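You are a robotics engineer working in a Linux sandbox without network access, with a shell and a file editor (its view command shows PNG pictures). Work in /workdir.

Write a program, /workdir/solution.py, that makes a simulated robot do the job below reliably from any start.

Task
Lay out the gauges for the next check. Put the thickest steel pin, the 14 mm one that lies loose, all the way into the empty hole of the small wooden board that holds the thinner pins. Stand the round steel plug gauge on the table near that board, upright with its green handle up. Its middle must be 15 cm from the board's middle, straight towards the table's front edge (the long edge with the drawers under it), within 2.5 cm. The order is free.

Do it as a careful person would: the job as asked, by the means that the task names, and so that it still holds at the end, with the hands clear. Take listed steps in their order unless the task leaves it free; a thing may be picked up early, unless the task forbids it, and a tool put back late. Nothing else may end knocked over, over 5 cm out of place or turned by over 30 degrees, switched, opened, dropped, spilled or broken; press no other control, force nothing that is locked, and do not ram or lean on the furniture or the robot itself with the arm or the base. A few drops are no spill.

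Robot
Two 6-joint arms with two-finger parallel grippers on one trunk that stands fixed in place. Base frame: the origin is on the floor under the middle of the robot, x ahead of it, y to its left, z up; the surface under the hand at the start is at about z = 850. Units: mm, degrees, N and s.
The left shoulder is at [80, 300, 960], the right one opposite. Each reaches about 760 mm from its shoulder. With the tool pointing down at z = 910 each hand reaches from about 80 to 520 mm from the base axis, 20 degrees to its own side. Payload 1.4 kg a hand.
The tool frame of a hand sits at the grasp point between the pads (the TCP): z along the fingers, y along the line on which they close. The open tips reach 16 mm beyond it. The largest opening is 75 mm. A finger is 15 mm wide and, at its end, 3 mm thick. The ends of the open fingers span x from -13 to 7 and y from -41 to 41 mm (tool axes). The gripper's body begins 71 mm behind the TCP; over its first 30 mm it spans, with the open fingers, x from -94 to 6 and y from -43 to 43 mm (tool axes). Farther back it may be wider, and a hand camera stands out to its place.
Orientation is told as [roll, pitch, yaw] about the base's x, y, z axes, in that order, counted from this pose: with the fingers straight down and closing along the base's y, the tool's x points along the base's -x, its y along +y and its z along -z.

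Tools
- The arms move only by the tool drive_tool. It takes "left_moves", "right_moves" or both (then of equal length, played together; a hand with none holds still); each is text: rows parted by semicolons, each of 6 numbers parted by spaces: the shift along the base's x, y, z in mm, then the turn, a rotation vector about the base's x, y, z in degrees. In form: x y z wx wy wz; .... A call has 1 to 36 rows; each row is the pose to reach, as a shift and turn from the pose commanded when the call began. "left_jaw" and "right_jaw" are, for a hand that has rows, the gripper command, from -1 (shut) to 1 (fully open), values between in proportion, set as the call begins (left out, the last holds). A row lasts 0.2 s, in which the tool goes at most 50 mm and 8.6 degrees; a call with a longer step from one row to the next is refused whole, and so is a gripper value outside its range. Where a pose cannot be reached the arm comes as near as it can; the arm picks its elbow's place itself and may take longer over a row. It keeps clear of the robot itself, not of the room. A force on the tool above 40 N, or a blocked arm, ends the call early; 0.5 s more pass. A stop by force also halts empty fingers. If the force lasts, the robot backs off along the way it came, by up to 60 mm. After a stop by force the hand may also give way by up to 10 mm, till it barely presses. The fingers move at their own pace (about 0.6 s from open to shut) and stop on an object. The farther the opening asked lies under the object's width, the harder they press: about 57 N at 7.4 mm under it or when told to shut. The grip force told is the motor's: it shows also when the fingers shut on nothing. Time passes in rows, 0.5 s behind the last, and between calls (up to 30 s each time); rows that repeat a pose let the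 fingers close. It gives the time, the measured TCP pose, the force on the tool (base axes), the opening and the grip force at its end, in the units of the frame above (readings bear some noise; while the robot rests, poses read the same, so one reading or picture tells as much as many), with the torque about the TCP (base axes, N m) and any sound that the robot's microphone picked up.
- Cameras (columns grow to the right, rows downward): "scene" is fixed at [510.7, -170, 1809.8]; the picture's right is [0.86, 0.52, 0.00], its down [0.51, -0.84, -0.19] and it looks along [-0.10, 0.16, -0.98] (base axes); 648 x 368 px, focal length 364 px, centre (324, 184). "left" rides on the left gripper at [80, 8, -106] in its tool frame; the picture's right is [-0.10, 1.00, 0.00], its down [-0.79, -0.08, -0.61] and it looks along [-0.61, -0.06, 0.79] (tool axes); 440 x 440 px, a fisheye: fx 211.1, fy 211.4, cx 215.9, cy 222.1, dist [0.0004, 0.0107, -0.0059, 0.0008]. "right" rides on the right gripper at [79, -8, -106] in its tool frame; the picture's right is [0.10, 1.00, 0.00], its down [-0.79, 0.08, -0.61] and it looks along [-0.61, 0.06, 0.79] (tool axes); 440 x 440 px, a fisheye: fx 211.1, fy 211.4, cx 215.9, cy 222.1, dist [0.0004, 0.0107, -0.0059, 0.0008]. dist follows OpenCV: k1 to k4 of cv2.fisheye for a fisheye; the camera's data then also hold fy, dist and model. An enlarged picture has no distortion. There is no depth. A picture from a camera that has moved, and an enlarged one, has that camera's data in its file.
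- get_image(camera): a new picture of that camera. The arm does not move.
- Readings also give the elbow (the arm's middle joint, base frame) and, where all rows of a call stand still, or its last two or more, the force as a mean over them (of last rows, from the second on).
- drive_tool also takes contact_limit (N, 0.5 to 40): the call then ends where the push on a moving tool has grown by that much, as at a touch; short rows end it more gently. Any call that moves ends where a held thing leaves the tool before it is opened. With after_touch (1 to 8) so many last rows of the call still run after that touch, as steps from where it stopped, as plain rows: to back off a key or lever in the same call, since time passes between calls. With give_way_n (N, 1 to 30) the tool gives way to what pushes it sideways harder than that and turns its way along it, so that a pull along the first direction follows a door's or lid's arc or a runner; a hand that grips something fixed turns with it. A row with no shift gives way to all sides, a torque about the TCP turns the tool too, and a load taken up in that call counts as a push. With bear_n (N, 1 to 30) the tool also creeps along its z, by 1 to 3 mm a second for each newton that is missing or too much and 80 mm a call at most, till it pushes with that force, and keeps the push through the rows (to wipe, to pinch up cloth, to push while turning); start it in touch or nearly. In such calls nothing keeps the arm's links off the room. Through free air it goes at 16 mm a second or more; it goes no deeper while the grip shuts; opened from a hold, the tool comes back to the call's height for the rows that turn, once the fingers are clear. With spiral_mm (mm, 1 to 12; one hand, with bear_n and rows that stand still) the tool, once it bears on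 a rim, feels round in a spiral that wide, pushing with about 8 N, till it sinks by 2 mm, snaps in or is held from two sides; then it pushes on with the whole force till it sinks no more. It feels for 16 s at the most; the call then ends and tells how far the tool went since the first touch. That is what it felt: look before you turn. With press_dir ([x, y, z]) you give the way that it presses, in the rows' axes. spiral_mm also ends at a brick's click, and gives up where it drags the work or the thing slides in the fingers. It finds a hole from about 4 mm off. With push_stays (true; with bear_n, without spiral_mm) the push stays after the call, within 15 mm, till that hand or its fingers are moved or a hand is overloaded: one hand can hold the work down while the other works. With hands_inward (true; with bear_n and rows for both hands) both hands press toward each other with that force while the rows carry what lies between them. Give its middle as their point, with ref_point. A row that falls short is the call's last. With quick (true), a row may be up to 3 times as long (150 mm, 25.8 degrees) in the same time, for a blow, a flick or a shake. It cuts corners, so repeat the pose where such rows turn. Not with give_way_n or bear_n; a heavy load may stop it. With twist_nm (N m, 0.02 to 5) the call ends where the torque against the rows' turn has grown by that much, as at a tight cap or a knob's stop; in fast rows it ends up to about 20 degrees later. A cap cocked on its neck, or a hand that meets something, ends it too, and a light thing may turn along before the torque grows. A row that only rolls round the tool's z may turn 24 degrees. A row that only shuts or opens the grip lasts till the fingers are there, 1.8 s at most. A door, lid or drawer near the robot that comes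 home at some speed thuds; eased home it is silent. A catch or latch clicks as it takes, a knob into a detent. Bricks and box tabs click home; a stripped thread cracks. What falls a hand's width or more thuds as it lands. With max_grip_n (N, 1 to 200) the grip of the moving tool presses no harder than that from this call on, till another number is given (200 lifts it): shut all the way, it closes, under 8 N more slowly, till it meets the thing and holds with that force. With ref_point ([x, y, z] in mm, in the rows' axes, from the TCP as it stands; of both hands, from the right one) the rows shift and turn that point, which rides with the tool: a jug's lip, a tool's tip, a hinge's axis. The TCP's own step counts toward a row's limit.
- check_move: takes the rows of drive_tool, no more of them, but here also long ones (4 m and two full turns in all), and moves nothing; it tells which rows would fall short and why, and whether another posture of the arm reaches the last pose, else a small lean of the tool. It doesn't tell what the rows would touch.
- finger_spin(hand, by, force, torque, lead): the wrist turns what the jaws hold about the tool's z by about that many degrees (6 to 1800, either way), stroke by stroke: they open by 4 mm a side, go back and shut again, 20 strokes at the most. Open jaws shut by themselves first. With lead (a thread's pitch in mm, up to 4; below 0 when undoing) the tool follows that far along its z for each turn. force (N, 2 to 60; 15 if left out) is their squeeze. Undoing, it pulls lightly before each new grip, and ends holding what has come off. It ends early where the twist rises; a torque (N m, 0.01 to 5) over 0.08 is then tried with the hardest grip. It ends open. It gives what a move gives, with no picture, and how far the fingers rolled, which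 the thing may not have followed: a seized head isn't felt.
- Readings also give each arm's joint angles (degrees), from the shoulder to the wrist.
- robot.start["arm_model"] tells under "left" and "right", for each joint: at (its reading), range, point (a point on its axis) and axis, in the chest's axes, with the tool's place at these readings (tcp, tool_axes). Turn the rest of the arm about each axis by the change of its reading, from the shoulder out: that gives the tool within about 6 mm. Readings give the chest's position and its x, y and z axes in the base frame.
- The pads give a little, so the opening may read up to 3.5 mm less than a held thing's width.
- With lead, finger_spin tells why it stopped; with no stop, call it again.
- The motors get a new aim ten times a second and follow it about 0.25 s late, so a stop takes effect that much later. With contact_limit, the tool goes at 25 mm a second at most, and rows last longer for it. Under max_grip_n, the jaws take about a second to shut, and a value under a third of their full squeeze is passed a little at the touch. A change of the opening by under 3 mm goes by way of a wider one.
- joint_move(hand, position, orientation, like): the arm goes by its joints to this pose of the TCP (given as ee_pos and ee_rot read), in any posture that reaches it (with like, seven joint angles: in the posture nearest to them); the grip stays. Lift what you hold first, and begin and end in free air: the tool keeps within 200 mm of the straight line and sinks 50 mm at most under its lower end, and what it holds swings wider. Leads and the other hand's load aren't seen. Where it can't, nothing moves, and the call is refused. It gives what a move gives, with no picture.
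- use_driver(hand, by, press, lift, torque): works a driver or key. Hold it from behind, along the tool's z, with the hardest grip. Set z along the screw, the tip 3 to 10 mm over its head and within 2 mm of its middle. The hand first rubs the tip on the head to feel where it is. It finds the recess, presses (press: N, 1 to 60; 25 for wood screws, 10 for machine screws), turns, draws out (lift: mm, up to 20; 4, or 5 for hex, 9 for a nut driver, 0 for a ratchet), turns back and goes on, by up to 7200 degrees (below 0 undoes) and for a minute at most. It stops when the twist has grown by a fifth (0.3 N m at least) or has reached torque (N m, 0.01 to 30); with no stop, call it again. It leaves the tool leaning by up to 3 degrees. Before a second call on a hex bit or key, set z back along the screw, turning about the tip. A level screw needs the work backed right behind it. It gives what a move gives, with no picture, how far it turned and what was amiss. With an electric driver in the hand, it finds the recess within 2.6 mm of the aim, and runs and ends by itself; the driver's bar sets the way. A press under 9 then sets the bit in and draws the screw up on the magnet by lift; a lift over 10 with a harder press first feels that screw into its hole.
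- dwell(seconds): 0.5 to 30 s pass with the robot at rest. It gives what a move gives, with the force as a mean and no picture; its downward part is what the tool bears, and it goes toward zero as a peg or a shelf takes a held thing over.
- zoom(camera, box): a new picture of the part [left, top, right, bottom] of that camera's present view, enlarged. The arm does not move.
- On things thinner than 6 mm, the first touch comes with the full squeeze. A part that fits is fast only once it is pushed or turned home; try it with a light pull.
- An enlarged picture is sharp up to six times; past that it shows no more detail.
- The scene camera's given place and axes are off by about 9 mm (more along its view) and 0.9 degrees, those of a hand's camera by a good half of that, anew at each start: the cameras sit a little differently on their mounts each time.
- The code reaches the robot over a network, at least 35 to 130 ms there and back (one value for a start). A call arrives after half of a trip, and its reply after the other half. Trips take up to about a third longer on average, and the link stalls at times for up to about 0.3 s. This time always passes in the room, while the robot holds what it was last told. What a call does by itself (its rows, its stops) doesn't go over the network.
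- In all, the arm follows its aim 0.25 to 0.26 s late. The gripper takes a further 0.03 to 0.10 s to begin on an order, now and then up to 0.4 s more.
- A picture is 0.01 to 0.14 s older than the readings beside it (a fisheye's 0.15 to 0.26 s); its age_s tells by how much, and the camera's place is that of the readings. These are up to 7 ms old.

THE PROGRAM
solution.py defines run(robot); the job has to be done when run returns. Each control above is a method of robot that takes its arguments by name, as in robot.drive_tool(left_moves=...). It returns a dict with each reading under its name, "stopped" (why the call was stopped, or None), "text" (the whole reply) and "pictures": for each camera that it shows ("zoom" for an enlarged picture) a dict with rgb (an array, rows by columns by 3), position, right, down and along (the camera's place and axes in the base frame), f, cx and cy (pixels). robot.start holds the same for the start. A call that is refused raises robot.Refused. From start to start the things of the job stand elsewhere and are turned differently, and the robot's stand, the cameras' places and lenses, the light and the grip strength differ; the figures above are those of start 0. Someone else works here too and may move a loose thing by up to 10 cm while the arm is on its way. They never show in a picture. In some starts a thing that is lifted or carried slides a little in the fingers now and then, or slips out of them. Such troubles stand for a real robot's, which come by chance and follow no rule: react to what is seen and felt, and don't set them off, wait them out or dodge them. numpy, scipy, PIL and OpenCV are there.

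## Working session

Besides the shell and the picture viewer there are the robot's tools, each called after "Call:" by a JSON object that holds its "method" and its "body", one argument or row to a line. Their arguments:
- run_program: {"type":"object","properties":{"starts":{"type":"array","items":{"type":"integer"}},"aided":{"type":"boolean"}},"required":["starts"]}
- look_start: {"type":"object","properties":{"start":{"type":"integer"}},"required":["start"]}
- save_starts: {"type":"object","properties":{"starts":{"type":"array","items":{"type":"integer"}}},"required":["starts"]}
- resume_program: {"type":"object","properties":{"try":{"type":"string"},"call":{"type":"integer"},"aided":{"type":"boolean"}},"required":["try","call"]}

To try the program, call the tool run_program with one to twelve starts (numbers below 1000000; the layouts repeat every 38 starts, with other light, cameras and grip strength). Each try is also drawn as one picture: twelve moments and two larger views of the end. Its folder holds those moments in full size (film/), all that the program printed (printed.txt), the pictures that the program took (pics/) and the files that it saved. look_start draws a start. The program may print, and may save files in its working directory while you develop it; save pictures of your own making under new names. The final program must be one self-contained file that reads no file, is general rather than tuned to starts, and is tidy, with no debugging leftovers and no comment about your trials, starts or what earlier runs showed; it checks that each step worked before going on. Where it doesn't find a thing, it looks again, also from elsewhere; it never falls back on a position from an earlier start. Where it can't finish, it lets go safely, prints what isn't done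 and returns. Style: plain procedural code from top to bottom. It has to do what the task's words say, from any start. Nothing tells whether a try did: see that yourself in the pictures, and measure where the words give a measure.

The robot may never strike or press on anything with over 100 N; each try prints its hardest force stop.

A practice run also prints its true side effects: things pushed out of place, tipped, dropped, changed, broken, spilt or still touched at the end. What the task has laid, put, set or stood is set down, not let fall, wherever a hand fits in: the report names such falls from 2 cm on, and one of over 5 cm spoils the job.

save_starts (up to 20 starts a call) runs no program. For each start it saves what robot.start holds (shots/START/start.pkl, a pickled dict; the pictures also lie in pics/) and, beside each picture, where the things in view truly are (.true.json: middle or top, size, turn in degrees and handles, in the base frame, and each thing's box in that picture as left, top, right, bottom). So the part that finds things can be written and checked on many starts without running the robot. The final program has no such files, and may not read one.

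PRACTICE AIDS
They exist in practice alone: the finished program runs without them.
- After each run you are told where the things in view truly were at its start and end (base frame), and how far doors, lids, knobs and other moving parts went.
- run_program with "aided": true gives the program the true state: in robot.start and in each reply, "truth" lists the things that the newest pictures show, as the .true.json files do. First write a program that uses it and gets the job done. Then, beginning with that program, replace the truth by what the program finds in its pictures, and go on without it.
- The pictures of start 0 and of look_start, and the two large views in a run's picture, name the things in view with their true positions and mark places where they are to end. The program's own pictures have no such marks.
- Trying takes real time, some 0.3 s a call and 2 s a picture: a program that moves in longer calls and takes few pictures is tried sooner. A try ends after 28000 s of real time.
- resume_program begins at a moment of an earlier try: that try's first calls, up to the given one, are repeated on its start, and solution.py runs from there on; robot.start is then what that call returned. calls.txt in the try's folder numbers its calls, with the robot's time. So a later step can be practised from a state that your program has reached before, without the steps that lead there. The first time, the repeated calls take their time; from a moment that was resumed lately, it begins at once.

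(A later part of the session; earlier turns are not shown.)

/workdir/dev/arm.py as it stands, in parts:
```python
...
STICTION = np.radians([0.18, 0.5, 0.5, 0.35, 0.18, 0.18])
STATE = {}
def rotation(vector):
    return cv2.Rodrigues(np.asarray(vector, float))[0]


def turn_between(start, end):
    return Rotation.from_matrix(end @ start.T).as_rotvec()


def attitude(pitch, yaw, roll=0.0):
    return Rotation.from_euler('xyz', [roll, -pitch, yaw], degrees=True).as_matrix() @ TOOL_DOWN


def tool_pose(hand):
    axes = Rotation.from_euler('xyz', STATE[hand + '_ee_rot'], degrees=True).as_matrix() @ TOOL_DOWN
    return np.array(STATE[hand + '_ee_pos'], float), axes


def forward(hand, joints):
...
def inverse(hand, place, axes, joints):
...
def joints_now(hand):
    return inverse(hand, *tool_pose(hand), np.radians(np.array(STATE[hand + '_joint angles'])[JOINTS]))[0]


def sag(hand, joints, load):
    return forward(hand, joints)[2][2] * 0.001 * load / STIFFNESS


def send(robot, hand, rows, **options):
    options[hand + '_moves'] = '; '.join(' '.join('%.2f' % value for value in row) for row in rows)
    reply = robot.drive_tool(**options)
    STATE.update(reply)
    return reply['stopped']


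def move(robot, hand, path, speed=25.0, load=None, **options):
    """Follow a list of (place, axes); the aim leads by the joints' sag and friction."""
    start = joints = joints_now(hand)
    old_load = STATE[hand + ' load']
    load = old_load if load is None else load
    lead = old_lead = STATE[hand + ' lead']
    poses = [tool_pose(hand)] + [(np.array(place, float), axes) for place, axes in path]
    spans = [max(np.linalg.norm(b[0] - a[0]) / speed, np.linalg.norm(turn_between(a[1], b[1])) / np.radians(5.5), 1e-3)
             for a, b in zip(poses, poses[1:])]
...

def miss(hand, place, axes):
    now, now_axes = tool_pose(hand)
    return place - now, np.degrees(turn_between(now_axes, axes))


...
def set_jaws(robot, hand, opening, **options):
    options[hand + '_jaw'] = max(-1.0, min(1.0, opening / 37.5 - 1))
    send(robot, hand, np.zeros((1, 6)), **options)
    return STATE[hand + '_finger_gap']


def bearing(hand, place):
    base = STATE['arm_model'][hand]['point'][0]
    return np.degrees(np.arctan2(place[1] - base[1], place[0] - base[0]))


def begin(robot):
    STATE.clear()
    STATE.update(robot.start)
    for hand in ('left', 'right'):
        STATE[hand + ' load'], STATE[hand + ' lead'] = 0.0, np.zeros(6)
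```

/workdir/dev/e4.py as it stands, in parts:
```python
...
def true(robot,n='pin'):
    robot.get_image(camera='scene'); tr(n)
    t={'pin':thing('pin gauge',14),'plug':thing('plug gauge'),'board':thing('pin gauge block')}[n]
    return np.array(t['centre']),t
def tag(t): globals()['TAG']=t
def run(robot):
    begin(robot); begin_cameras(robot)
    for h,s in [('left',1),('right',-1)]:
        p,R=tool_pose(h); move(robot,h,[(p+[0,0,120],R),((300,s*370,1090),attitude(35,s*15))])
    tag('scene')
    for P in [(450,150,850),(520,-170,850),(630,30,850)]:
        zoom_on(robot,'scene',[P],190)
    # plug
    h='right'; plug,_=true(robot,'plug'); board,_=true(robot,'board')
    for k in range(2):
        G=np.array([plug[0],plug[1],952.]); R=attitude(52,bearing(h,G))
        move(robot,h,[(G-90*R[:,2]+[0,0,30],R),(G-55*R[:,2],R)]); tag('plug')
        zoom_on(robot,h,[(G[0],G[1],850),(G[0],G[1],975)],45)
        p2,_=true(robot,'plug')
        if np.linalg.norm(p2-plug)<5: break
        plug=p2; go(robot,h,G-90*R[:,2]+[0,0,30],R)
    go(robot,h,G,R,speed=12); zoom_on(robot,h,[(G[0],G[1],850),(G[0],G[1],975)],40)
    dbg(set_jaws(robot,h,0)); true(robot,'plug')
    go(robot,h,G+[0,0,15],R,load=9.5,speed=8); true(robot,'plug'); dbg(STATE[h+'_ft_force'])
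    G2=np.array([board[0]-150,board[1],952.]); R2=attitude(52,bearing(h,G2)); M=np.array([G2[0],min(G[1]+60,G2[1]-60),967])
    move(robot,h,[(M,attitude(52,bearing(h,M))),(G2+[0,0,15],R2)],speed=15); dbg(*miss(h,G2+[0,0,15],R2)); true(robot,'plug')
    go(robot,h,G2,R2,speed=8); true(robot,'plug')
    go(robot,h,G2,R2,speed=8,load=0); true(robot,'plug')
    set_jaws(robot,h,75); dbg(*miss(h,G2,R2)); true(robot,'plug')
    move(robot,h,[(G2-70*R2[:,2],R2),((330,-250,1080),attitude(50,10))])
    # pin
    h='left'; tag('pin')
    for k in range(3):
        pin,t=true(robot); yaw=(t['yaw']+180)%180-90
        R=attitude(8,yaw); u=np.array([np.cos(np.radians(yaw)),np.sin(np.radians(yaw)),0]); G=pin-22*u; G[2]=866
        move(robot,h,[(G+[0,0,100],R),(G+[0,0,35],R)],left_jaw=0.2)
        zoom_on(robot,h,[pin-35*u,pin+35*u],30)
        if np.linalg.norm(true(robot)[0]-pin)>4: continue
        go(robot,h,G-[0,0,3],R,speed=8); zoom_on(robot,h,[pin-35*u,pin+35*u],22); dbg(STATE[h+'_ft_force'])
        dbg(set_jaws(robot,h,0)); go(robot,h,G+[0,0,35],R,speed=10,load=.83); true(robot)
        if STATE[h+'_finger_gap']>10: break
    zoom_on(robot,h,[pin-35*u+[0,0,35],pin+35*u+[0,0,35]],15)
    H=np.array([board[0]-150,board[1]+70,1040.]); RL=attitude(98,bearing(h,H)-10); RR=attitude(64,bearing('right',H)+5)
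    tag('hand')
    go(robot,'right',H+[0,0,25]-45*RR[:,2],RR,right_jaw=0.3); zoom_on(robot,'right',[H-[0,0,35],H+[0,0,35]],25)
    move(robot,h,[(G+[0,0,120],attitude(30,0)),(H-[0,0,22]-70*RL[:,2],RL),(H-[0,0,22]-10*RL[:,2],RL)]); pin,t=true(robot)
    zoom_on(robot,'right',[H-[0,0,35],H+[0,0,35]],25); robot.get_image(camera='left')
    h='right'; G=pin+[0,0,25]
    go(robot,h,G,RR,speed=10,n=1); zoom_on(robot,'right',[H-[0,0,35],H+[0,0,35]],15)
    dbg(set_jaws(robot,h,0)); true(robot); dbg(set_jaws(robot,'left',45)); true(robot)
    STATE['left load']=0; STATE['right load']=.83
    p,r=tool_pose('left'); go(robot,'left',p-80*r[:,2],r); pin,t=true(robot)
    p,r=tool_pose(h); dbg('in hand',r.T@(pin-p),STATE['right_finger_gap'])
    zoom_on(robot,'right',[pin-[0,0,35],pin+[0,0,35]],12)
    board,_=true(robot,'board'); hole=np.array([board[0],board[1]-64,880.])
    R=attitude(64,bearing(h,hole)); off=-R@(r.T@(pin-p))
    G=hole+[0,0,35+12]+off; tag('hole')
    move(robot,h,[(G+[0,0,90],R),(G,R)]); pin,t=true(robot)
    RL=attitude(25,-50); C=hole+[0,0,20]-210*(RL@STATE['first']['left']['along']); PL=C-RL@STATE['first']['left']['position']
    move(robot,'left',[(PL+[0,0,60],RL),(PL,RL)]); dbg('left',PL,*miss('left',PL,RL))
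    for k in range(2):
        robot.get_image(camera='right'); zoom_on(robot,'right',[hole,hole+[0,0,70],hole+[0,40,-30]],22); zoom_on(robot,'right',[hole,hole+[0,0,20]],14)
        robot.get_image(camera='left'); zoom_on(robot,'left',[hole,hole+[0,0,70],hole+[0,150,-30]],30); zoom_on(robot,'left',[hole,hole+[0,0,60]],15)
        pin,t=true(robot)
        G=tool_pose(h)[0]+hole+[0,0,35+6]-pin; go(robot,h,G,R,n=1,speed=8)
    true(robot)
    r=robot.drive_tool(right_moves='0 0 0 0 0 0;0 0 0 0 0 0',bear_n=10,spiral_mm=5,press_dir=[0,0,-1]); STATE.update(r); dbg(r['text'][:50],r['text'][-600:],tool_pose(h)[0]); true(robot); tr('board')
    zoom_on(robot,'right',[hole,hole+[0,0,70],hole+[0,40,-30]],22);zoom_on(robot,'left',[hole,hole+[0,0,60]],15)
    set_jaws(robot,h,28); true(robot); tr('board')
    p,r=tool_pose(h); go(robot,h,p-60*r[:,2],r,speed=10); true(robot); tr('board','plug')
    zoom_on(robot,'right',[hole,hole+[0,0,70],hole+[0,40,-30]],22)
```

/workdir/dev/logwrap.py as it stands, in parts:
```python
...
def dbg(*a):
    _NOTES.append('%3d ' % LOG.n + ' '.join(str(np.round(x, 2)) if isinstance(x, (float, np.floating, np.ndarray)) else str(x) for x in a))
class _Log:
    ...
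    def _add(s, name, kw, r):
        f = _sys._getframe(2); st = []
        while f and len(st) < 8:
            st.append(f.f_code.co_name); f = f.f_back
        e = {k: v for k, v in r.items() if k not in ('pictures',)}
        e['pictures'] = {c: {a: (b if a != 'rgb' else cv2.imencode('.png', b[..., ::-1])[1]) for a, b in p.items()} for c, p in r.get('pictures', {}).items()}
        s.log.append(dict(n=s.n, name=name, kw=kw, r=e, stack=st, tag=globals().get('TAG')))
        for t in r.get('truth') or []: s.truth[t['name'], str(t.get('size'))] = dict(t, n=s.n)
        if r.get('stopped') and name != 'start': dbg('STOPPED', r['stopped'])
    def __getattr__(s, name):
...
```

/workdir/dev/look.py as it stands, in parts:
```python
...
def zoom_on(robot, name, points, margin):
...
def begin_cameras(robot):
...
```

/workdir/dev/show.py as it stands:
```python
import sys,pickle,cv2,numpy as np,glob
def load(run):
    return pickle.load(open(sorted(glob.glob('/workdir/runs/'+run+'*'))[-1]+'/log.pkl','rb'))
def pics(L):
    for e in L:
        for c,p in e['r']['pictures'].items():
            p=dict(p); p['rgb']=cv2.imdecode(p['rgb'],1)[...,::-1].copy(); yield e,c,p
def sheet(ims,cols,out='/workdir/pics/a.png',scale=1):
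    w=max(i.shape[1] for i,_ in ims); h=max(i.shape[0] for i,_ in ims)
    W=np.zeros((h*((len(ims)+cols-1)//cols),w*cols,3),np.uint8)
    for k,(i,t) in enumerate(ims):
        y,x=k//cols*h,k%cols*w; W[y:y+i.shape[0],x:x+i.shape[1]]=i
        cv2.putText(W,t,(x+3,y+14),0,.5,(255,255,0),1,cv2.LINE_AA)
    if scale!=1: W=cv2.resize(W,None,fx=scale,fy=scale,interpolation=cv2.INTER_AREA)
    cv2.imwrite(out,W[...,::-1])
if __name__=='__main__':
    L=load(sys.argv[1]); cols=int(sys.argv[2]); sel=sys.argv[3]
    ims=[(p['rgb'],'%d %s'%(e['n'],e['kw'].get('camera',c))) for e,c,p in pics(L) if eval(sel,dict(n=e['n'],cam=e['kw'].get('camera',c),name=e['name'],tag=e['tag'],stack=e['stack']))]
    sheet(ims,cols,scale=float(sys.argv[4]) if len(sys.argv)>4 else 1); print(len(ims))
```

Call:
{"method": "run_program", "body": {
  "starts": [4],
  "aided": true
}}

```text
start 4: the program crashed; ended at 68 s after 57 calls; force stops 0; side effects: none; picture: runs/008_start4/film.png
truly, at the start (base frame, mm): pin gauge middle [435.0, 150.0, 857.0], turned -90.0 degrees; 14 mm hole top [630.0, -34.0, 858.0], turned -90.0 degrees; plug gauge middle [570.0, -233.0, 912.0], turned 15.0 degrees; loading table top [690.0, 271.0, 850.0], turned -90.0 degrees; tool holder middle [380.0, -505.0, 937.0], turned -90.0 degrees; tool holder rack middle [485.0, -505.0, 881.0], turned 0.0 degrees; tool holder middle [520.0, -505.0, 945.0], turned -90.0 degrees; tool holder middle [590.0, -505.0, 949.0], turned -90.0 degrees; right table drawer middle [482.0, -60.0, 726.0], slid to 0.0 (shut 0.0, open 320.0); pin gauge middle [630.0, 94.0, 893.0], turned -90.0 degrees; pin gauge middle [630.0, 62.0, 893.0], turned -90.0 degrees; left table drawer middle [482.0, 590.0, 726.0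], slid to 0.0 (shut 0.0, open 320.0); pin gauge middle [630.0, 30.0, 893.0], turned -90.0 degrees; pin gauge block middle [630.0, 30.0, 865.0], turned -90.0 degrees; pin gauge middle [630.0, -2.0, 893.0], turned -90.0 degrees; bronze sleeve middle [825.0, -350.0, 877.0], turned -70.0 degrees
truly, at the end (base frame, mm): pin gauge middle [489.0, 150.0, 857.0], turned -88.0 degrees; 14 mm hole top [630.0, -34.0, 858.0], turned -90.0 degrees; plug gauge middle [480.0, 20.0, 912.0], turned 44.0 degrees; loading table top [690.0, 271.0, 850.0], turned -90.0 degrees; pin gauge middle [630.0, 62.0, 893.0], turned -90.0 degrees; pin gauge middle [630.0, 94.0, 893.0], turned -90.0 degrees; pin gauge middle [630.0, 30.0, 893.0], turned -90.0 degrees; pin gauge middle [630.0, -2.0, 893.0], turned -90.0 degrees; pin gauge block middle [630.0, 30.0, 865.0], turned -90.0 degrees; right table drawer middle [482.0, -60.0, 726.0], slid to 0.0 (shut 0.0, open 320.0)
truly, parts that move: right table drawer slides from 0 (shut) to 320 (open) mm: 0 at the start, 0 to 0 on the way, 0 at the end; left table drawer slides from 0 (shut) to 320 (open) mm: 0 at the start, 0 to 0 on the way, 0 at the end; cycle start button slides from 0 (shut) to 4 (open) mm: -0 at the start, -0 to -0 on the way, -0 at the end
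Traceback (most recent call last):
  File "solution.py", line 294, in run
    _run(L)
    ~~~~^^^
  File "solution.py", line 242, in run
    move(robot,h,[(G+[0,0,90],R),(G,R)]); pin,t=true(robot)
    ~~~~^^^^^^^^^^^^^^^^^^^^^^^^^^^^^^^^
  File "solution.py", line 102, in move
    stopped = send(robot, hand, rows, **options)
  File "solution.py", line 71, in send
    reply = robot.drive_tool(**options)
  File "solution.py", line 280, in call
    r = fn(**kw); s._add(name, kw, r); return r
Refused: row 14 steps farther than a row can; nothing moved
```

```bash
cd /workdir; cat $(ls -d runs/* | tail -1)/notes.txt | cut -c1-400
```

```text
  6    TRUE plug [570.0, -233.0, 912.0] yaw 15.0 tilt 0 
  7    TRUE board [630.0, 30.0, 865.0] yaw -90.0 tilt 0 (old 1)
 10    TRUE plug [634.0, -158.0, 912.0] yaw 17.0 tilt 0 
 11 right go [ 499.68 -242.24 1037.41] [-1.42 -0.44  1.31] [-0.04  0.3  -0.02]
 14    TRUE plug [634.0, -158.0, 912.0] yaw 17.0 tilt 0 
 15 right go [ 634. -158.  952.] [-2.7  0.4 -1.9] [-0.18  0.47  0.02]
 17 21.4
 18    TRUE plug [634.0, -159.0, 913.0] yaw 18.0 tilt 1 
 19 STOPPED stopped in row 11 (right hand): the arm was blocked; the commanded pose is now the measured one
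 19 right go [ 634. -158.  967.] [ 4.7  2.1 11.7] [ 0.85 -2.06 -0.22]
 20    TRUE plug [624.0, -160.0, 914.0] yaw 19.0 tilt 2 
 20 [-1.0, 0.1, -0.3]
 21 [-3.2 15.9 11.4] [ 2.57 -0.51  1.56]
 22    TRUE plug [480.0, 7.0, 913.0] yaw 41.0 tilt 0 
 23 right go [480.  30. 952.] [-2.9  5.6 -3.2] [1.18 0.69 0.69]
 24    TRUE plug [480.0, 16.0, 913.0] yaw 43.0 tilt 0 
 25 right go [480.  30. 952.] [-2.7  2.2 -3.6] [0.55 1.08 0.48]
 26    TRUE plug [480.0, 20.0, 913.0] yaw 44.0 tilt 0 
 27 [  3.1 -18.8 -11.3] [-4.1   0.77 -2.12]
 28    TRUE plug [480.0, 20.0, 912.0] yaw 44.0 tilt 0 
 30    TRUE pin [435.0, 150.0, 857.0] yaw -90.0 tilt 90 
 33    TRUE pin [435.0, 150.0, 857.0] yaw -90.0 tilt 90 
 34 left go [413. 150. 863.] [-0.3  0.1 -4. ] [ 0.1   0.2  -0.09]
 35 [-2.3, -0.1, 4.3]
 36 12.9
 37 left go [413. 150. 901.] [0.7 1.8 6.4] [ 0.  -0.6  0. ]
 38    TRUE pin [435.0, 152.0, 884.0] yaw -88.0 tilt 89 
 40 right go [ 453.25   69.66 1084.73] [ 0.15  2.66 -4.67] [-0.12  0.17  0.49]
 43    TRUE pin [436.0, 149.0, 970.0] yaw -89.0 tilt 109 
 46 right go [436. 149. 995.] [-17.   81.8 -94.6] [-0.2   0.23  0.49]
 47        [-17.   81.8 -94.6] [-0.2   0.23  0.49]
 49 0.0
 50    TRUE pin [436.0, 149.0, 970.0] yaw -89.0 tilt 109 
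 51 44.9
 52    TRUE pin [489.0, 150.0, 857.0] yaw -88.0 tilt 90 
 53 left go [ 376.76  148.06 1045.64] [-0.84  2.36 -1.66] [-0.27  0.3  -0.14]
 54    TRUE pin [489.0, 150.0, 857.0] yaw -88.0 tilt 90 
 54 in hand [172.78  28.38 177.81] 0.0
 56    TRUE board [630.0, 30.0, 865.0] yaw -90.0 tilt 0 
Traceback (most recent call last):
  File "solution.py", line 294, in run
    _run(L)
    ~~~~^^^
  File "solution.py", line 242, in run
    move(robot,h,[(G+[0,0,90],R),(G,R)]); pin,t=true(robot)
    ~~~~^^^^^^^^^^^^^^^^^^^^^^^^^^^^^^^^
  File "solution.py", line 102, in move
    stopped = send(robot, hand, rows, **options)
  File "solution.py", line 71, in send
    reply = robot.drive_tool(**options)
  File "solution.py", line 280, in call
    r = fn(**kw); s._add(name, kw, r); return r
Refused: row 14 steps farther than a row can; nothing moved
```

```bash
cd /workdir/dev; python3 - <<'E'
from show import *
L=load('008')
for e in L:
    if e['n'] in (19,41,42,46):
        print(e['n'],{k:(v if len(str(v))<60 else (len(v.split(';')),v.split(';')[-1])) for k,v in e['kw'].items()}); print('   ',[l for l in e['r']['text'].split('\n') if not any(k in l for k in ['chest','torque','elbow','grip_f','allow'])])
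print(L[19]['kw'])
E
```

```text
19 {'right_moves': (11, ' 23.32 7.47 112.29 4.25 -14.95 0.32')}
    ['time: 26.0', 'left_ee_pos: [297.8, 370.6, 1089.8]', 'left_ee_rot: [0.2, -34.9, 14.9]', 'left_ft_force: [0.0, 0.3, -0.8]', 'left_finger_gap: 75.0', 'left_joint angles: [-16.8, -22.5, 0.0, 100.9, 66.7, 89.1, -1.6]', 'right_ee_pos: [629.3, -160.1, 955.3]', 'right_ee_rot: [-0.5, -49.8, 14.5]', 'right_ft_force: [-1.0, 0.1, -0.3]', 'right_finger_gap: 21.3', 'right_joint angles: [13.8, 37.3, 0.0, 72.3, 20.5, 90.1, -0.4]', 'stops so far: 1', 'stopped in row 11 (right hand): the arm was blocked; the commanded pose is now the measured one']
41 {'camera': 'right', 'box': [187, 78, 255, 220]}
    ['2.57 times; it has an f, cx and cy of its own']
42 {'left_moves': (30, ' 59.91 -42.91 120.94 -27.43 -87.86 -27.57')}
    ['time: 61.1', 'left_ee_pos: [412.5, 146.7, 973.4]', 'left_ee_rot: [-1.1, -26.9, 0.2]', 'left_ft_force: [0.7, 0.0, -1.3]', 'left_finger_gap: 12.7', 'left_joint angles: [25.4, 10.2, 0.0, 96.0, 48.7, 100.3, 23.0]', 'left hand out of reach, approached as far as the arm can: row 7 (row 7: the arm would meet the other arm; short by 8.0 mm and 2.0 degrees)', 'right_ee_pos: [453.0, 67.1, 1089.6]', 'right_ee_rot: [-0.1, -64.3, 48.2]', 'right_ft_force: [-2.8, -3.6, -2.4]', 'right_finger_gap: 48.9', 'right_joint angles: [41.4, 15.3, 0.0, 84.1, 16.5, 84.0, -2.9]', 'stops so far: 1']
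46 {'right_moves': (20, ' -16.77 81.87 -93.22 0.10 0.22 0.01')}
    ['time: 62.1', 'left_ee_pos: [412.4, 146.6, 973.5]', 'left_ee_rot: [-1.1, -26.9, 0.1]', 'left_ft_force: [2.0, -0.7, -0.8]', 'left_finger_gap: 12.7', 'left_joint angles: [25.4, 10.2, 0.0, 96.1, 48.7, 100.3, 23.0]', 'right_ee_pos: [453.0, 67.2, 1089.6]', 'right_ee_rot: [-0.1, -64.3, 48.2]', 'right_ft_force: [-2.3, -4.0, -1.7]', 'right_finger_gap: 48.9', 'right_joint angles: [41.4, 15.3, 0.0, 84.1, 16.5, 84.0, -2.9]', 'right hand out of reach, approached as far as the arm can: row 1 (row 1: the arm would meet the other arm; short by 9.0 mm and 1.0 degrees)', 'stops so far: 1']
{'right_moves': '2.34 0.91 12.06 0.40 -1.27 0.08; 4.65 1.90 23.87 0.87 -2.77 0.17; 7.25 3.01 33.04 1.30 -4.07 0.29; 10.08 3.77 43.37 1.69 -5.53 0.29; 12.86 4.53 54.47 2.11 -7.09 0.29; 15.46 5.24 65.90 2.54 -8.67 0.29; 17.76 5.88 77.18 2.96 -10.22 0.30; 19.70 6.42 87.84 3.36 -11.67 0.30; 21.26 6.87 97.45 3.71 -12.97 0.31; 22.46 7.21 105.68 4.01 -14.07 0.32; 23.32 7.47 112.29 4.25 -14.95 0.32'}
```

```bash
cd /workdir/dev; cat > e5.py <<'E'
def go(robot,h,P,R,n=0,**kw):
    P=np.array(P,float)
    move(robot,h,[(P,R)],**kw); dbg(h,'go',P,*miss(h,P,R))
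def chk(robot,h,poses):
    p,r=tool_pose(h)
    rows='; '.join(' '.join('%.2f'%v for v in np.r_[P-p,np.degrees(turn_between(r,R))]) for P,R in poses)
    return robot.check_move(**{h+'_moves':rows})['text']
def run(robot):
    begin(robot); begin_cameras(robot)
    for h,s in [('left',1),('right',-1)]:
        p,R=tool_pose(h); move(robot,h,[(p+[0,0,120],R),((300,s*370,1090),attitude(35,s*15))])
    H=np.array([470,30,1060.])
    for yl in [-35,-55]:
        RL=attitude(98,yl)
        go(robot,'left',H-[0,0,22]-10*RL[:,2],RL,left_jaw=-0.65)
        for yr in [30,45,60]:
            RR=attitude(64,yr)
            go(robot,'right',H+[0,0,25]-90*RR[:,2],RR,right_jaw=0.1)
            for dz in [25,15,5]:
                dbg(yl,yr,dz,chk(robot,'right',[(H+[0,0,dz]-k*RR[:,2],RR) for k in [60,40,30,20,10,0,-10,-20]])[:170])
        go(robot,'right',(350,-200,1090),RR)
E
cat arm.py look.py e5.py logwrap.py > ../solution.py
```

```text
(no output)
```

Call:
{"method": "run_program", "body": {
  "starts": [4],
  "aided": true
}}

```text
start 4: the program ran to its end; ended at 41 s after 30 calls; force stops 0; side effects: none; picture: runs/009_start4/film.png
truly, at the start (base frame, mm): pin gauge middle [435.0, 150.0, 857.0], turned -90.0 degrees; 14 mm hole top [630.0, -34.0, 858.0], turned -90.0 degrees; plug gauge middle [570.0, -233.0, 912.0], turned 15.0 degrees; loading table top [690.0, 271.0, 850.0], turned -90.0 degrees; tool holder middle [380.0, -505.0, 937.0], turned -90.0 degrees; tool holder rack middle [485.0, -505.0, 881.0], turned 0.0 degrees; tool holder middle [520.0, -505.0, 945.0], turned -90.0 degrees; tool holder middle [590.0, -505.0, 949.0], turned -90.0 degrees; right table drawer middle [482.0, -60.0, 726.0], slid to 0.0 (shut 0.0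, open 320.0); pin gauge middle [630.0, 94.0, 893.0], turned -90.0 degrees; pin gauge middle [630.0, 62.0, 893.0], turned -90.0 degrees; left table drawer middle [482.0, 590.0, 726.0], slid to 0.0 (shut 0.0, open 320.0); pin gauge middle [630.0, 30.0, 893.0], turned -90.0 degrees; pin gauge block middle [630.0, 30.0, 865.0], turned -90.0 degrees; pin gauge middle [630.0, -2.0, 893.0], turned -90.0 degrees; bronze sleeve middle [825.0, -350.0, 877.0], turned -70.0 degrees
truly, at the end (base frame, mm): pin gauge middle [435.0, 150.0, 857.0], turned -90.0 degrees; 14 mm hole top [630.0, -34.0, 858.0], turned -90.0 degrees; plug gauge middle [570.0, -233.0, 912.0], turned 15.0 degrees; loading table top [690.0, 271.0, 850.0], turned -90.0 degrees; pin gauge middle [630.0, 30.0, 893.0], turned -90.0 degrees; pin gauge middle [630.0, 62.0, 893.0], turned -90.0 degrees; pin gauge middle [630.0, -2.0, 893.0], turned -90.0 degrees; pin gauge middle [630.0, 94.0, 893.0], turned -90.0 degrees; pin gauge block middle [630.0, 30.0, 865.0], turned -90.0 degrees; right table drawer middle [482.0, -60.0, 726.0], slid to 0.0 (shut 0.0, open 320.0); tool holder middle [520.0, -505.0, 945.0], turned -90.0 degrees; tool holder rack middle [485.0, -505.0, 881.0], turned 0.0 degrees; tool holder middle [590.0, -505.0, 949.0], turned -90.0 degrees
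truly, parts that move: right table drawer slides from 0 (shut) to 320 (open) mm: 0 at the start, 0 to 0 on the way, 0 at the end; left table drawer slides from 0 (shut) to 320 (open) mm: 0 at the start, 0 to 0 on the way, 0 at the end
```

```bash
cd /workdir; cat $(ls -d runs/* | tail -1)/notes.txt | cut -c1-400; grep -n "^1[89] \|^20 " runs/008*/calls.txt
```

```text
  3 left go [ 461.89   35.68 1036.61] [ 0.29 -0.82  1.21] [-0.02 -0.23  0.11]
  4 right go [ 399.95  -10.45 1124.45] [-0.65  1.05  1.05] [-0.11 -0.07  0.03]
  5 -35 30 25 every row is in reach
  6 -35 30 15 every row is in reach
  7 -35 30 5 every row is in reach
  8 right go [ 412.8   -27.2  1124.45] [-0.7  -1.7  -2.35] [-0.54  0.17  0.06]
  9 -35 45 25 every row is in reach
 10 -35 45 15 every row is in reach
 11 -35 45 5 every row is in reach
 12 right go [ 429.55  -40.05 1124.45] [-1.85 -1.35 -0.55] [-0.07  0.29 -0.15]
 13 -35 60 25 every row is in reach
 14 -35 60 15 every row is in reach
 15 -35 60 5 every row is in reach
 16 right go [ 350. -200. 1090.] [-0.5 -0.1 -0.5] [ 0.09  0.15 -0.14]
 17 left go [ 464.32   38.11 1036.61] [0.12 0.11 0.11] [-0.01  0.01 -0.  ]
 18 right go [ 399.95  -10.45 1124.45] [ 0.25 -0.55  0.85] [-0.11 -0.07 -0.47]
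 19 -55 30 25 every row is in reach
 20 -55 30 15 every row is in reach
 21 -55 30 5 every row is in reach
 22 right go [ 412.8   -27.2  1124.45] [-0.1  -0.5  -0.45] [ 0.11 -0.17  0.21]
 23 -55 45 25 every row is in reach
 24 -55 45 15 every row is in reach
 25 -55 45 5 every row is in reach
 26 right go [ 429.55  -40.05 1124.45] [-0.75 -0.65 -1.35] [-0.09  0.25  0.36]
 27 -55 60 25 every row is in reach
 28 -55 60 15 every row is in reach
 29 -55 60 5 every row is in reach
 30 right go [ 350. -200. 1090.] [0.6 0.5 0.2] [ 0.2  -0.06 -0.21]
18:18 22.7 s get_image
19:19 26.0 s drive_tool
20:20 26.0 s get_image
```

```bash
cd /workdir/dev; python3 - <<'E'
s=open('arm.py').read()
i=s.index('def move('); j=s.index('def miss(')
s=s[:i]+'''def move(robot, hand, path, speed=25.0, **options):
    """Follow (place, axes) or (place, axes, load) stations; the aim leads by the joints' sag and friction."""
    joints, lead = joints_now(hand), STATE[hand + ' lead']
    stations = [tool_pose(hand) + (STATE[hand + ' load'],)]
    for place, axes, *load in path:
        stations.append((np.array(place, float), axes, load[0] if load else stations[-1][2]))
    spans = [max(np.linalg.norm(b[0] - a[0]) / speed + abs(b[2] - a[2]) / 2.5,
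                 np.linalg.norm(turn_between(a[1], b[1])) / np.radians(5.5), 1e-3) for a, b in zip(stations, stations[1:])]
    marks = np.r_[0, np.cumsum(spans)]
    count = int(np.ceil(max(marks[-1] * 1.25, 4)))
    share = np.arange(1, count + 1) / count
    aims = [forward(hand, joints + sag(hand, joints, stations[0][2]) + lead)[:2]]
    for mark in marks[-1] * np.minimum(0.6 * share + 0.2 * (1 - np.cos(np.pi * share)), 1):
        leg = np.searchsorted(marks, mark) - 1
        part = (mark - marks[leg]) / spans[leg]
        (a, a_axes, a_load), (b, b_axes, b_load) = stations[leg:leg + 2]
        following, _ = inverse(hand, a + part * (b - a), rotation(part * turn_between(a_axes, b_axes)) @ a_axes, joints)
        lead = np.clip(lead + 8 * (following - joints), -STICTION, STICTION)
        joints = following
        place, axes, _ = forward(hand, joints + sag(hand, joints, a_load + part * (b_load - a_load)) + lead)
        last, last_axes = aims[-1]
        turn = turn_between(last_axes, axes)
        pieces = int(max(np.linalg.norm(place - last) / 48, np.linalg.norm(turn) / np.radians(8.2))) + 1
        aims += [(last + k * (place - last), rotation(k * turn) @ last_axes) for k in np.arange(1, pieces + 1) / pieces]
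    stopped = None
    for first in range(0, len(aims) - 1, 36):
        origin, origin_axes = aims[first]
        rows = [np.r_[place - origin, np.degrees(turn_between(origin_axes, axes))] for place, axes in aims[first + 1:first + 37]]
        stopped = send(robot, hand, rows, **options)
        if stopped:
            break
    STATE[hand + ' load'] = 0.0 if stopped else stations[-1][2]
    STATE[hand + ' lead'] = np.zeros(6) if stopped else np.clip(lead + joints - joints_now(hand), -STICTION, STICTION)
    return stopped


'''+s[j:]
s=s.replace("    return reply['stopped']\n","    return reply['stopped'] or ('out of reach' if 'out of reach' in reply['text'] else None)\n")
open('arm.py','w').write(s)
s=open('logwrap.py').read()
s=s.replace("        if r.get('stopped') and","        for l in r['text'].split('\\n'):\n            if 'out of reach' in l: dbg('REACH', l)\n        if r.get('stopped') and")
open('logwrap.py','w').write(s)
s=open('e4.py').read()
s=s.replace("""def go(robot,h,P,R,n=0,**kw):
    P=np.array(P,float)
    move(robot,h,[(P,R)],**kw)""","""def go(robot,h,P,R,n=0,load=None,**kw):
    P=np.array(P,float)
    move(robot,h,[(P,R) if load is None else (P,R,load)],**kw)""")
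i=s.index("    go(robot,h,G+[0,0,15],R,load=9.5"); j=s.index("    set_jaws(robot,h,75)")
s=s[:i]+"""    G2=np.array([board[0]-150,board[1],952.]); R2=attitude(52,bearing(h,G2)); M=np.array([G2[0],min(G[1]+60,G2[1]-60),974])
    move(robot,h,[(G+[0,0,5],R,9.5),(G+[0,0,22],R),(M,attitude(52,bearing(h,M))),(G2+[0,0,22],R2)],speed=20); dbg(*miss(h,G2+[0,0,22],R2),STATE['right_ft_force']); true(robot,'plug')
    move(robot,h,[(G2,R2),(G2,R2,0)],speed=10); dbg(*miss(h,G2,R2)); true(robot,'plug')
"""+s[j:]
i=s.index("    go(robot,'right',H+[0,0,25]-45"); j=s.index("    h='right'; G=pin+[0,0,25]")
s=s[:i]+"""    move(robot,h,[(G+[0,0,120],attitude(30,0)),(H-[0,0,22]-60*RL[:,2],RL)])
    go(robot,'right',H+[0,0,25]-45*RR[:,2],RR,right_jaw=0.3); zoom_on(robot,'right',[H-[0,0,35],H+[0,0,35]],25)
    go(robot,h,H-[0,0,22]-10*RL[:,2],RL); pin,t=true(robot)
    zoom_on(robot,'right',[H-[0,0,35],H+[0,0,35]],25); robot.get_image(camera='left')
"""+s[j:]
open('e4.py','w').write(s)
E
cat arm.py look.py e4.py logwrap.py > ../solution.py
```

```text
(no output)
```

Call:
{"method": "run_program", "body": {
  "starts": [4],
  "aided": true
}}

```text
start 4: the program ran to its end; ended at 102 s after 81 calls; force stops 1, the hardest at 40 N; side effects: bore gauge is still touched; holder rack is still touched; picture: runs/010_start4/film.png
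truly, at the start (base frame, mm): pin gauge middle [435.0, 150.0, 857.0], turned -90.0 degrees; 14 mm hole top [630.0, -34.0, 858.0], turned -90.0 degrees; plug gauge middle [570.0, -233.0, 912.0], turned 15.0 degrees; loading table top [690.0, 271.0, 850.0], turned -90.0 degrees; tool holder middle [380.0, -505.0, 937.0], turned -90.0 degrees; tool holder rack middle [485.0, -505.0, 881.0], turned 0.0 degrees; tool holder middle [520.0, -505.0, 945.0], turned -90.0 degrees; tool holder middle [590.0, -505.0, 949.0], turned -90.0 degrees; right table drawer middle [482.0, -60.0, 726.0], slid to 0.0 (shut 0.0, open 320.0); pin gauge middle [630.0, 94.0, 893.0], turned -90.0 degrees; pin gauge middle [630.0, 62.0, 893.0], turned -90.0 degrees; left table drawer middle [482.0, 590.0, 726.0], slid to 0.0 (shut 0.0, open 320.0); pin gauge middle [630.0, 30.0, 893.0], turned -90.0 degrees; pin gauge block middle [630.0, 30.0, 865.0], turned -90.0 degrees; pin gauge middle [630.0, -2.0, 893.0], turned -90.0 degrees; bronze sleeve middle [825.0, -350.0, 877.0], turned -70.0 degrees
truly, at the end (base frame, mm): pin gauge middle [439.0, 138.0, 857.0], turned -90.0 degrees; 14 mm hole top [630.0, -34.0, 858.0], turned -90.0 degrees; plug gauge middle [473.0, 27.0, 912.0], turned 47.0 degrees; loading table top [690.0, 271.0, 850.0], turned -90.0 degrees; pin gauge middle [630.0, 62.0, 893.0], turned -90.0 degrees; pin gauge middle [630.0, 94.0, 893.0], turned -90.0 degrees; bronze sleeve middle [825.0, -350.0, 877.0], turned -70.0 degrees; pin gauge middle [630.0, 30.0, 893.0], turned -90.0 degrees; pin gauge block middle [630.0, 30.0, 865.0], turned -90.0 degrees; pin gauge middle [630.0, -2.0, 893.0], turned -90.0 degrees; tool holder middle [590.0, -505.0, 949.0], turned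 -90.0 degrees; bronze sleeve middle [830.0, -260.0, 877.0], turned -90.0 degrees; right table drawer middle [482.0, -60.0, 726.0], slid to 0.0 (shut 0.0, open 320.0); tool holder middle [520.0, -505.0, 945.0], turned -90.0 degrees; cycle start button middle [842.0, -465.0, 1010.0], slid to -0.0 (shut 0.0, open 4.0); tool holder rack middle [485.0, -505.0, 881.0], turned 0.0 degrees
truly, parts that move: right table drawer slides from 0 (shut) to 320 (open) mm: 0 at the start, 0 to 0 on the way, 0 at the end; left table drawer slides from 0 (shut) to 320 (open) mm: 0 at the start, 0 to 0 on the way, 0 at the end; mode switch turns from -45 (shut) to 45 (open) degrees: -45 at the start, -45 to -45 on the way, -45 at the end; tilt minus button slides from 0 (shut) to 4 (open) mm: -0 at the start, -0 to -0 on the way, -0 at the end; cycle start button slides from 0 (shut) to 4 (open) mm: -0 at the start, -0 to -0 on the way, -0 at the end; chuck switch turns from -45 (shut) to 45 (open) degrees: -45 at the start, -45 to -45 on the way, -45 at the end
```

```bash
cd /workdir; cat $(ls -d runs/* | tail -1)/notes.txt | cut -c1-400
```

```text
  6    TRUE plug [570.0, -233.0, 912.0] yaw 15.0 tilt 0 
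  7    TRUE board [630.0, 30.0, 865.0] yaw -90.0 tilt 0 (old 1)
 10    TRUE plug [570.0, -233.0, 912.0] yaw 15.0 tilt 0 
 11 right go [ 570. -233.  952.] [-0.2  0.9  1.9] [-0.16 -0.22  0.05]
 13 21.3
 14    TRUE plug [570.0, -234.0, 913.0] yaw 15.0 tilt 1 
 15 [-0.9 -2.1 -2.9] [-1.    0.49  0.32] [-4.2, -4.4, -9.5]
 16    TRUE plug [477.0, 28.0, 934.0] yaw 47.0 tilt 3 
 17 [ 1.   0.9 -1.4] [ 0.58 -0.43 -0.31]
 18    TRUE plug [476.0, 27.0, 914.0] yaw 48.0 tilt 3 
 19 [1.7 0.9 6.8] [ 0.94 -1.29 -0.52]
 20    TRUE plug [474.0, 28.0, 912.0] yaw 47.0 tilt 0 
 22    TRUE pin [435.0, 150.0, 857.0] yaw -90.0 tilt 90 
 25    TRUE pin [435.0, 150.0, 857.0] yaw -90.0 tilt 90 
 26 left go [413. 150. 863.] [ 0.5 -0.6 -3.8] [ 0.1  -0.1  -0.19]
 27 [0.7, -0.3, 4.6]
 28 13.0
 29 left go [413. 150. 901.] [-0.1  3.9  6.6] [ 0.49 -0.6   0.17]
 30    TRUE pin [436.0, 150.0, 883.0] yaw -87.0 tilt 89 
 32 STOPPED stopped in row 7 (left hand): the held thing left the tool; the commanded pose is now the measured one
 33 REACH right hand out of reach, approached as far as the arm can: row 18 (row 18: the arm would meet the other arm; short by 8.0 mm and 1.0 degrees)
 33 right go [ 453.25   69.66 1084.73] [-0.05  6.86  2.43] [ 0.27 -0.6   1.06]
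 35 REACH left hand out of reach, approached as far as the arm can: row 3 (row 3: the arm would meet the other arm; short by 5.0 mm and 5.0 degrees)
 35 left go [ 471.93  105.75 1016.61] [ 54.23 -36.75  45.61] [-20.51 -65.57 -28.2 ]
 36    TRUE pin [439.0, 138.0, 857.0] yaw -90.0 tilt 90 
 39 REACH right hand out of reach, approached as far as the arm can: row 1 (row 1: the arm would meet the other arm; short by 13.0 mm and 1.0 degrees)
 39 right go [439. 138. 882.] [ -13.7   73.7 -201. ] [ 0.19 -0.53  0.96]
 40 REACH right hand out of reach, approached as far as the arm can: row 1 (row 1: the arm would meet the other arm; short by 12.0 mm and 1.0 degrees)
 40        [ -13.7   73.7 -201. ] [ 0.19 -0.53  0.96]
 42 0.0
 43    TRUE pin [439.0, 138.0, 857.0] yaw -90.0 tilt 90 
 44 44.5
 45    TRUE pin [439.0, 138.0, 857.0] yaw -90.0 tilt 90 
 46 left go [ 377.59  146.36 1040.65] [ 0.99  1.46 -1.15] [0.18 0.1  0.7 ]
 47    TRUE pin [439.0, 138.0, 857.0] yaw -90.0 tilt 90 
 47 in hand [182.82  58.21 141.17] 0.0
 49    TRUE board [630.0, 30.0, 865.0] yaw -90.0 tilt 0 
 51    TRUE pin [439.0, 138.0, 857.0] yaw -90.0 tilt 90 
 52 STOPPED stopped in row 20 (left hand): the arm was blocked (hand on something outside); the commanded pose is now the measured one
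 52 left [589.65  21.63 933.32] [ 94.75 -51.67  45.92] [ -2.83 -18.38  -2.7 ]
 59    TRUE pin [439.0, 138.0, 857.0] yaw -90.0 tilt 90 
 60 REACH right hand out of reach, approached as far as the arm can: row 20 (row 20: joint 4 at its end (1 is at the shoulder); short by 8.0 mm and 1.0 degrees)
 60 right go [ 804.2 -278.  1220.8] [263.2 -90.8 327.4] [  9.34 -54.67  -0.34]
 61 STOPPED stopped in row 17 (right hand): the force on the tool passed its limit at 40 N (the readings are from after the stop); the commanded pose is now the measured one
 61        [258.8 -73.4 352.9] [  7.46 -56.64  -0.7 ]
 68    TRUE pin [439.0, 138.0, 857.0] yaw -90.0 tilt 90 
 70 right go [ 736.4 -376.6  931.9] [ 3.2  2.1 -6.7] [ 0.66 -0.35  0.31]
 71        [-0.1 -0.6 -0.1] [ 0.28  0.02 -0.04]
 72    TRUE pin [439.0, 138.0, 857.0] yaw -90.0 tilt 90 
 73 time: 98.2
left_ee_pos: [494.7, 73.5, 887.9]
left_ 1057.0]
right_ee_pos: [740.1, -364.1, 873.0]
right_ee_rot: [-3.6, -57.9, 30.6]
right_ft_force: [-6.5, 0.5, 4.6]
right_mean force: [-2.99, -0.99, 5.84]
right_ft_torque: [-0.25, 0.53, 0.12]
right_finger_gap: 0.0
right_grip_force: 0.1
right_joint angles: [-11.3, 75.2, 0.0, 24.8, 28.3, 58.8, -24.5]
right_elbow: [330.0, -353.9, 1027.8]
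right joints allow a turn about the tool's z of: [0.0, -90.0]
the right tool went since the first touch: [-0.1, 11.4, -16.3]
chest position: [-0.2, 0.1, 959.9]
chest axes: [[1.0, 0.0, 0.0001], [0.0, 1.0, 0.0], [-0.0001, 0.0, 1.0]]
stops so far: 2, the hardest at 40 N [ 740.1 -364.1  873. ]
 74    TRUE pin [439.0, 138.0, 857.0] yaw -90.0 tilt 90 
 74    TRUE board [630.0, 30.0, 865.0] yaw -90.0 tilt 0 
 78    TRUE pin [439.0, 138.0, 857.0] yaw -90.0 tilt 90 
 78    TRUE board [630.0, 30.0, 865.0] yaw -90.0 tilt 0 
 79 right go [ 694.43 -386.63  904.73] [  7.33 -10.03  33.03] [-1.34 -3.59 -1.23]
 80    TRUE pin [439.0, 138.0, 857.0] yaw -90.0 tilt 90 
 80    TRUE board [630.0, 30.0, 865.0] yaw -90.0 tilt 0 
 80    TRUE plug [473.0, 27.0, 912.0] yaw 47.0 tilt 0 
```

```bash
cd /workdir/dev; python3 - <<'E'
s=open('e4.py').read()
i=s.index("    # pin\n"); j=s.index("    h='right'; G=pin+[0,0,25]")
s=s[:i]+"""    h='left'; tag('pin')
    H=np.array([board[0]-150,board[1]+70,1040.]); RL=attitude(98,bearing(h,H)-10); RR=attitude(64,bearing('right',H)+5)
    for k in range(4):
        pin,t=true(robot); yaw=(t['yaw']+180)%180-90
        R=attitude(8,yaw); u=np.array([np.cos(np.radians(yaw)),np.sin(np.radians(yaw)),0]); G=pin-22*u; G[2]=866
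        move(robot,h,[(G+[0,0,100],R,0),(G+[0,0,35],R)],left_jaw=0.2)
        zoom_on(robot,h,[pin-35*u,pin+35*u],30)
        if np.linalg.norm(true(robot)[0]-pin)>4: continue
        go(robot,h,G-[0,0,3],R,speed=8); zoom_on(robot,h,[pin-35*u,pin+35*u],22); dbg(STATE[h+'_ft_force'])
        dbg(set_jaws(robot,h,0)); go(robot,h,G+[0,0,35],R,speed=10,load=.83); true(robot)
        if STATE[h+'_finger_gap']<10: continue
        zoom_on(robot,h,[pin-35*u+[0,0,35],pin+35*u+[0,0,35]],15)
        if not move(robot,h,[(G+[0,0,120],attitude(30,0)),(H-[0,0,22]-60*RL[:,2],RL)]) and STATE[h+'_finger_gap']>10: break
    else: return
    tag('hand')
    go(robot,'right',H+[0,0,25]-45*RR[:,2],RR,right_jaw=0.3); zoom_on(robot,'right',[H-[0,0,35],H+[0,0,35]],25)
    go(robot,h,H-[0,0,22]-10*RL[:,2],RL); pin,t=true(robot)
    zoom_on(robot,'right',[H-[0,0,35],H+[0,0,35]],25); robot.get_image(camera='left')
    if np.linalg.norm(pin-H)>25: return
"""+s[j:]
s=s.replace("    zoom_on(robot,'right',[pin-[0,0,35],pin+[0,0,35]],12)\n","    if STATE['right_finger_gap']<10: return\n    zoom_on(robot,'right',[pin-[0,0,35],pin+[0,0,35]],12)\n")
s=s.replace("move(robot,h,[(G+[0,0,90],R),(G,R)]); pin,t=true(robot)","move(robot,h,[(G+[0,0,130],R),(G,R)]); pin,t=true(robot)\n    if STATE['right_finger_gap']<10: return")
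i=s.index("    RL=attitude(25,-50)"); j=s.index("    for k in range(2):\n        robot.get_image(camera='right')")
s=s[:i]+"""    RL=attitude(35,-40); C=hole+[0,0,20]-270*np.array([np.cos(np.radians(52))*.9,-np.sin(np.radians(52))*.9,-.436]); PL=C-RL@STATE['first']['left']['position']
    move(robot,'left',[(PL+[0,0,40],RL),(PL,RL)],left_jaw=1); dbg('left',PL,*miss('left',PL,RL))
"""+s[j:]
s=s.replace("dbg(r['text'][:50],r['text'][-600:],tool_pose(h)[0])","dbg(r['time'],[l for l in r['text'].split('\\n') if 'tool ' in l],r['right_mean force'],tool_pose(h)[0])")
open('e4.py','w').write(s)
E
cat arm.py look.py e4.py logwrap.py > ../solution.py
```

```text
(no output)
```

Call:
{"method": "run_program", "body": {
  "starts": [4],
  "aided": true
}}

```text
start 4: the program ran to its end; ended at 97 s after 84 calls; force stops 0; side effects: none; picture: runs/011_start4/film.png
truly, at the start (base frame, mm): pin gauge middle [435.0, 150.0, 857.0], turned -90.0 degrees; 14 mm hole top [630.0, -34.0, 858.0], turned -90.0 degrees; plug gauge middle [570.0, -233.0, 912.0], turned 15.0 degrees; loading table top [690.0, 271.0, 850.0], turned -90.0 degrees; tool holder middle [380.0, -505.0, 937.0], turned -90.0 degrees; tool holder rack middle [485.0, -505.0, 881.0], turned 0.0 degrees; tool holder middle [520.0, -505.0, 945.0], turned -90.0 degrees; tool holder middle [590.0, -505.0, 949.0], turned -90.0 degrees; right table drawer middle [482.0, -60.0, 726.0], slid to 0.0 (shut 0.0, open 320.0); pin gauge middle [630.0, 94.0, 893.0], turned -90.0 degrees; pin gauge middle [630.0, 62.0, 893.0], turned -90.0 degrees; left table drawer middle [482.0, 590.0, 726.0], slid to 0.0 (shut 0.0, open 320.0); pin gauge middle [630.0, 30.0, 893.0], turned -90.0 degrees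; pin gauge block middle [630.0, 30.0, 865.0], turned -90.0 degrees; pin gauge middle [630.0, -2.0, 893.0], turned -90.0 degrees; bronze sleeve middle [825.0, -350.0, 877.0], turned -70.0 degrees
truly, at the end (base frame, mm): pin gauge middle [622.0, -35.0, 887.0], turned -52.0 degrees; 14 mm hole top [631.0, -34.0, 858.0], turned -90.0 degrees; plug gauge middle [477.0, 33.0, 912.0], turned 58.0 degrees; loading table top [690.0, 271.0, 850.0], turned -90.0 degrees; pin gauge middle [631.0, -2.0, 893.0], turned -90.0 degrees; pin gauge middle [630.0, 62.0, 893.0], turned -90.0 degrees; pin gauge middle [630.0, 94.0, 893.0], turned -90.0 degrees; pin gauge middle [631.0, 30.0, 893.0], turned -90.0 degrees; pin gauge block middle [631.0, 30.0, 865.0], turned -90.0 degrees; right table drawer middle [482.0, -60.0, 726.0], slid to 0.0 (shut 0.0, open 320.0); bronze sleeve middle [830.0, -260.0, 877.0], turned -90.0 degrees; bronze sleeve middle [825.0, -350.0, 877.0], turned -70.0 degrees; tool holder middle [590.0, -505.0, 949.0], turned -90.0 degrees; tool holder middle [520.0, -505.0, 945.0], turned -90.0 degrees; tool holder rack middle [485.0, -505.0, 881.0], turned 0.0 degrees
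truly, parts that move: right table drawer slides from 0 (shut) to 320 (open) mm: 0 at the start, 0 to 0 on the way, 0 at the end; left table drawer slides from 0 (shut) to 320 (open) mm: 0 at the start, 0 to 0 on the way, 0 at the end
```

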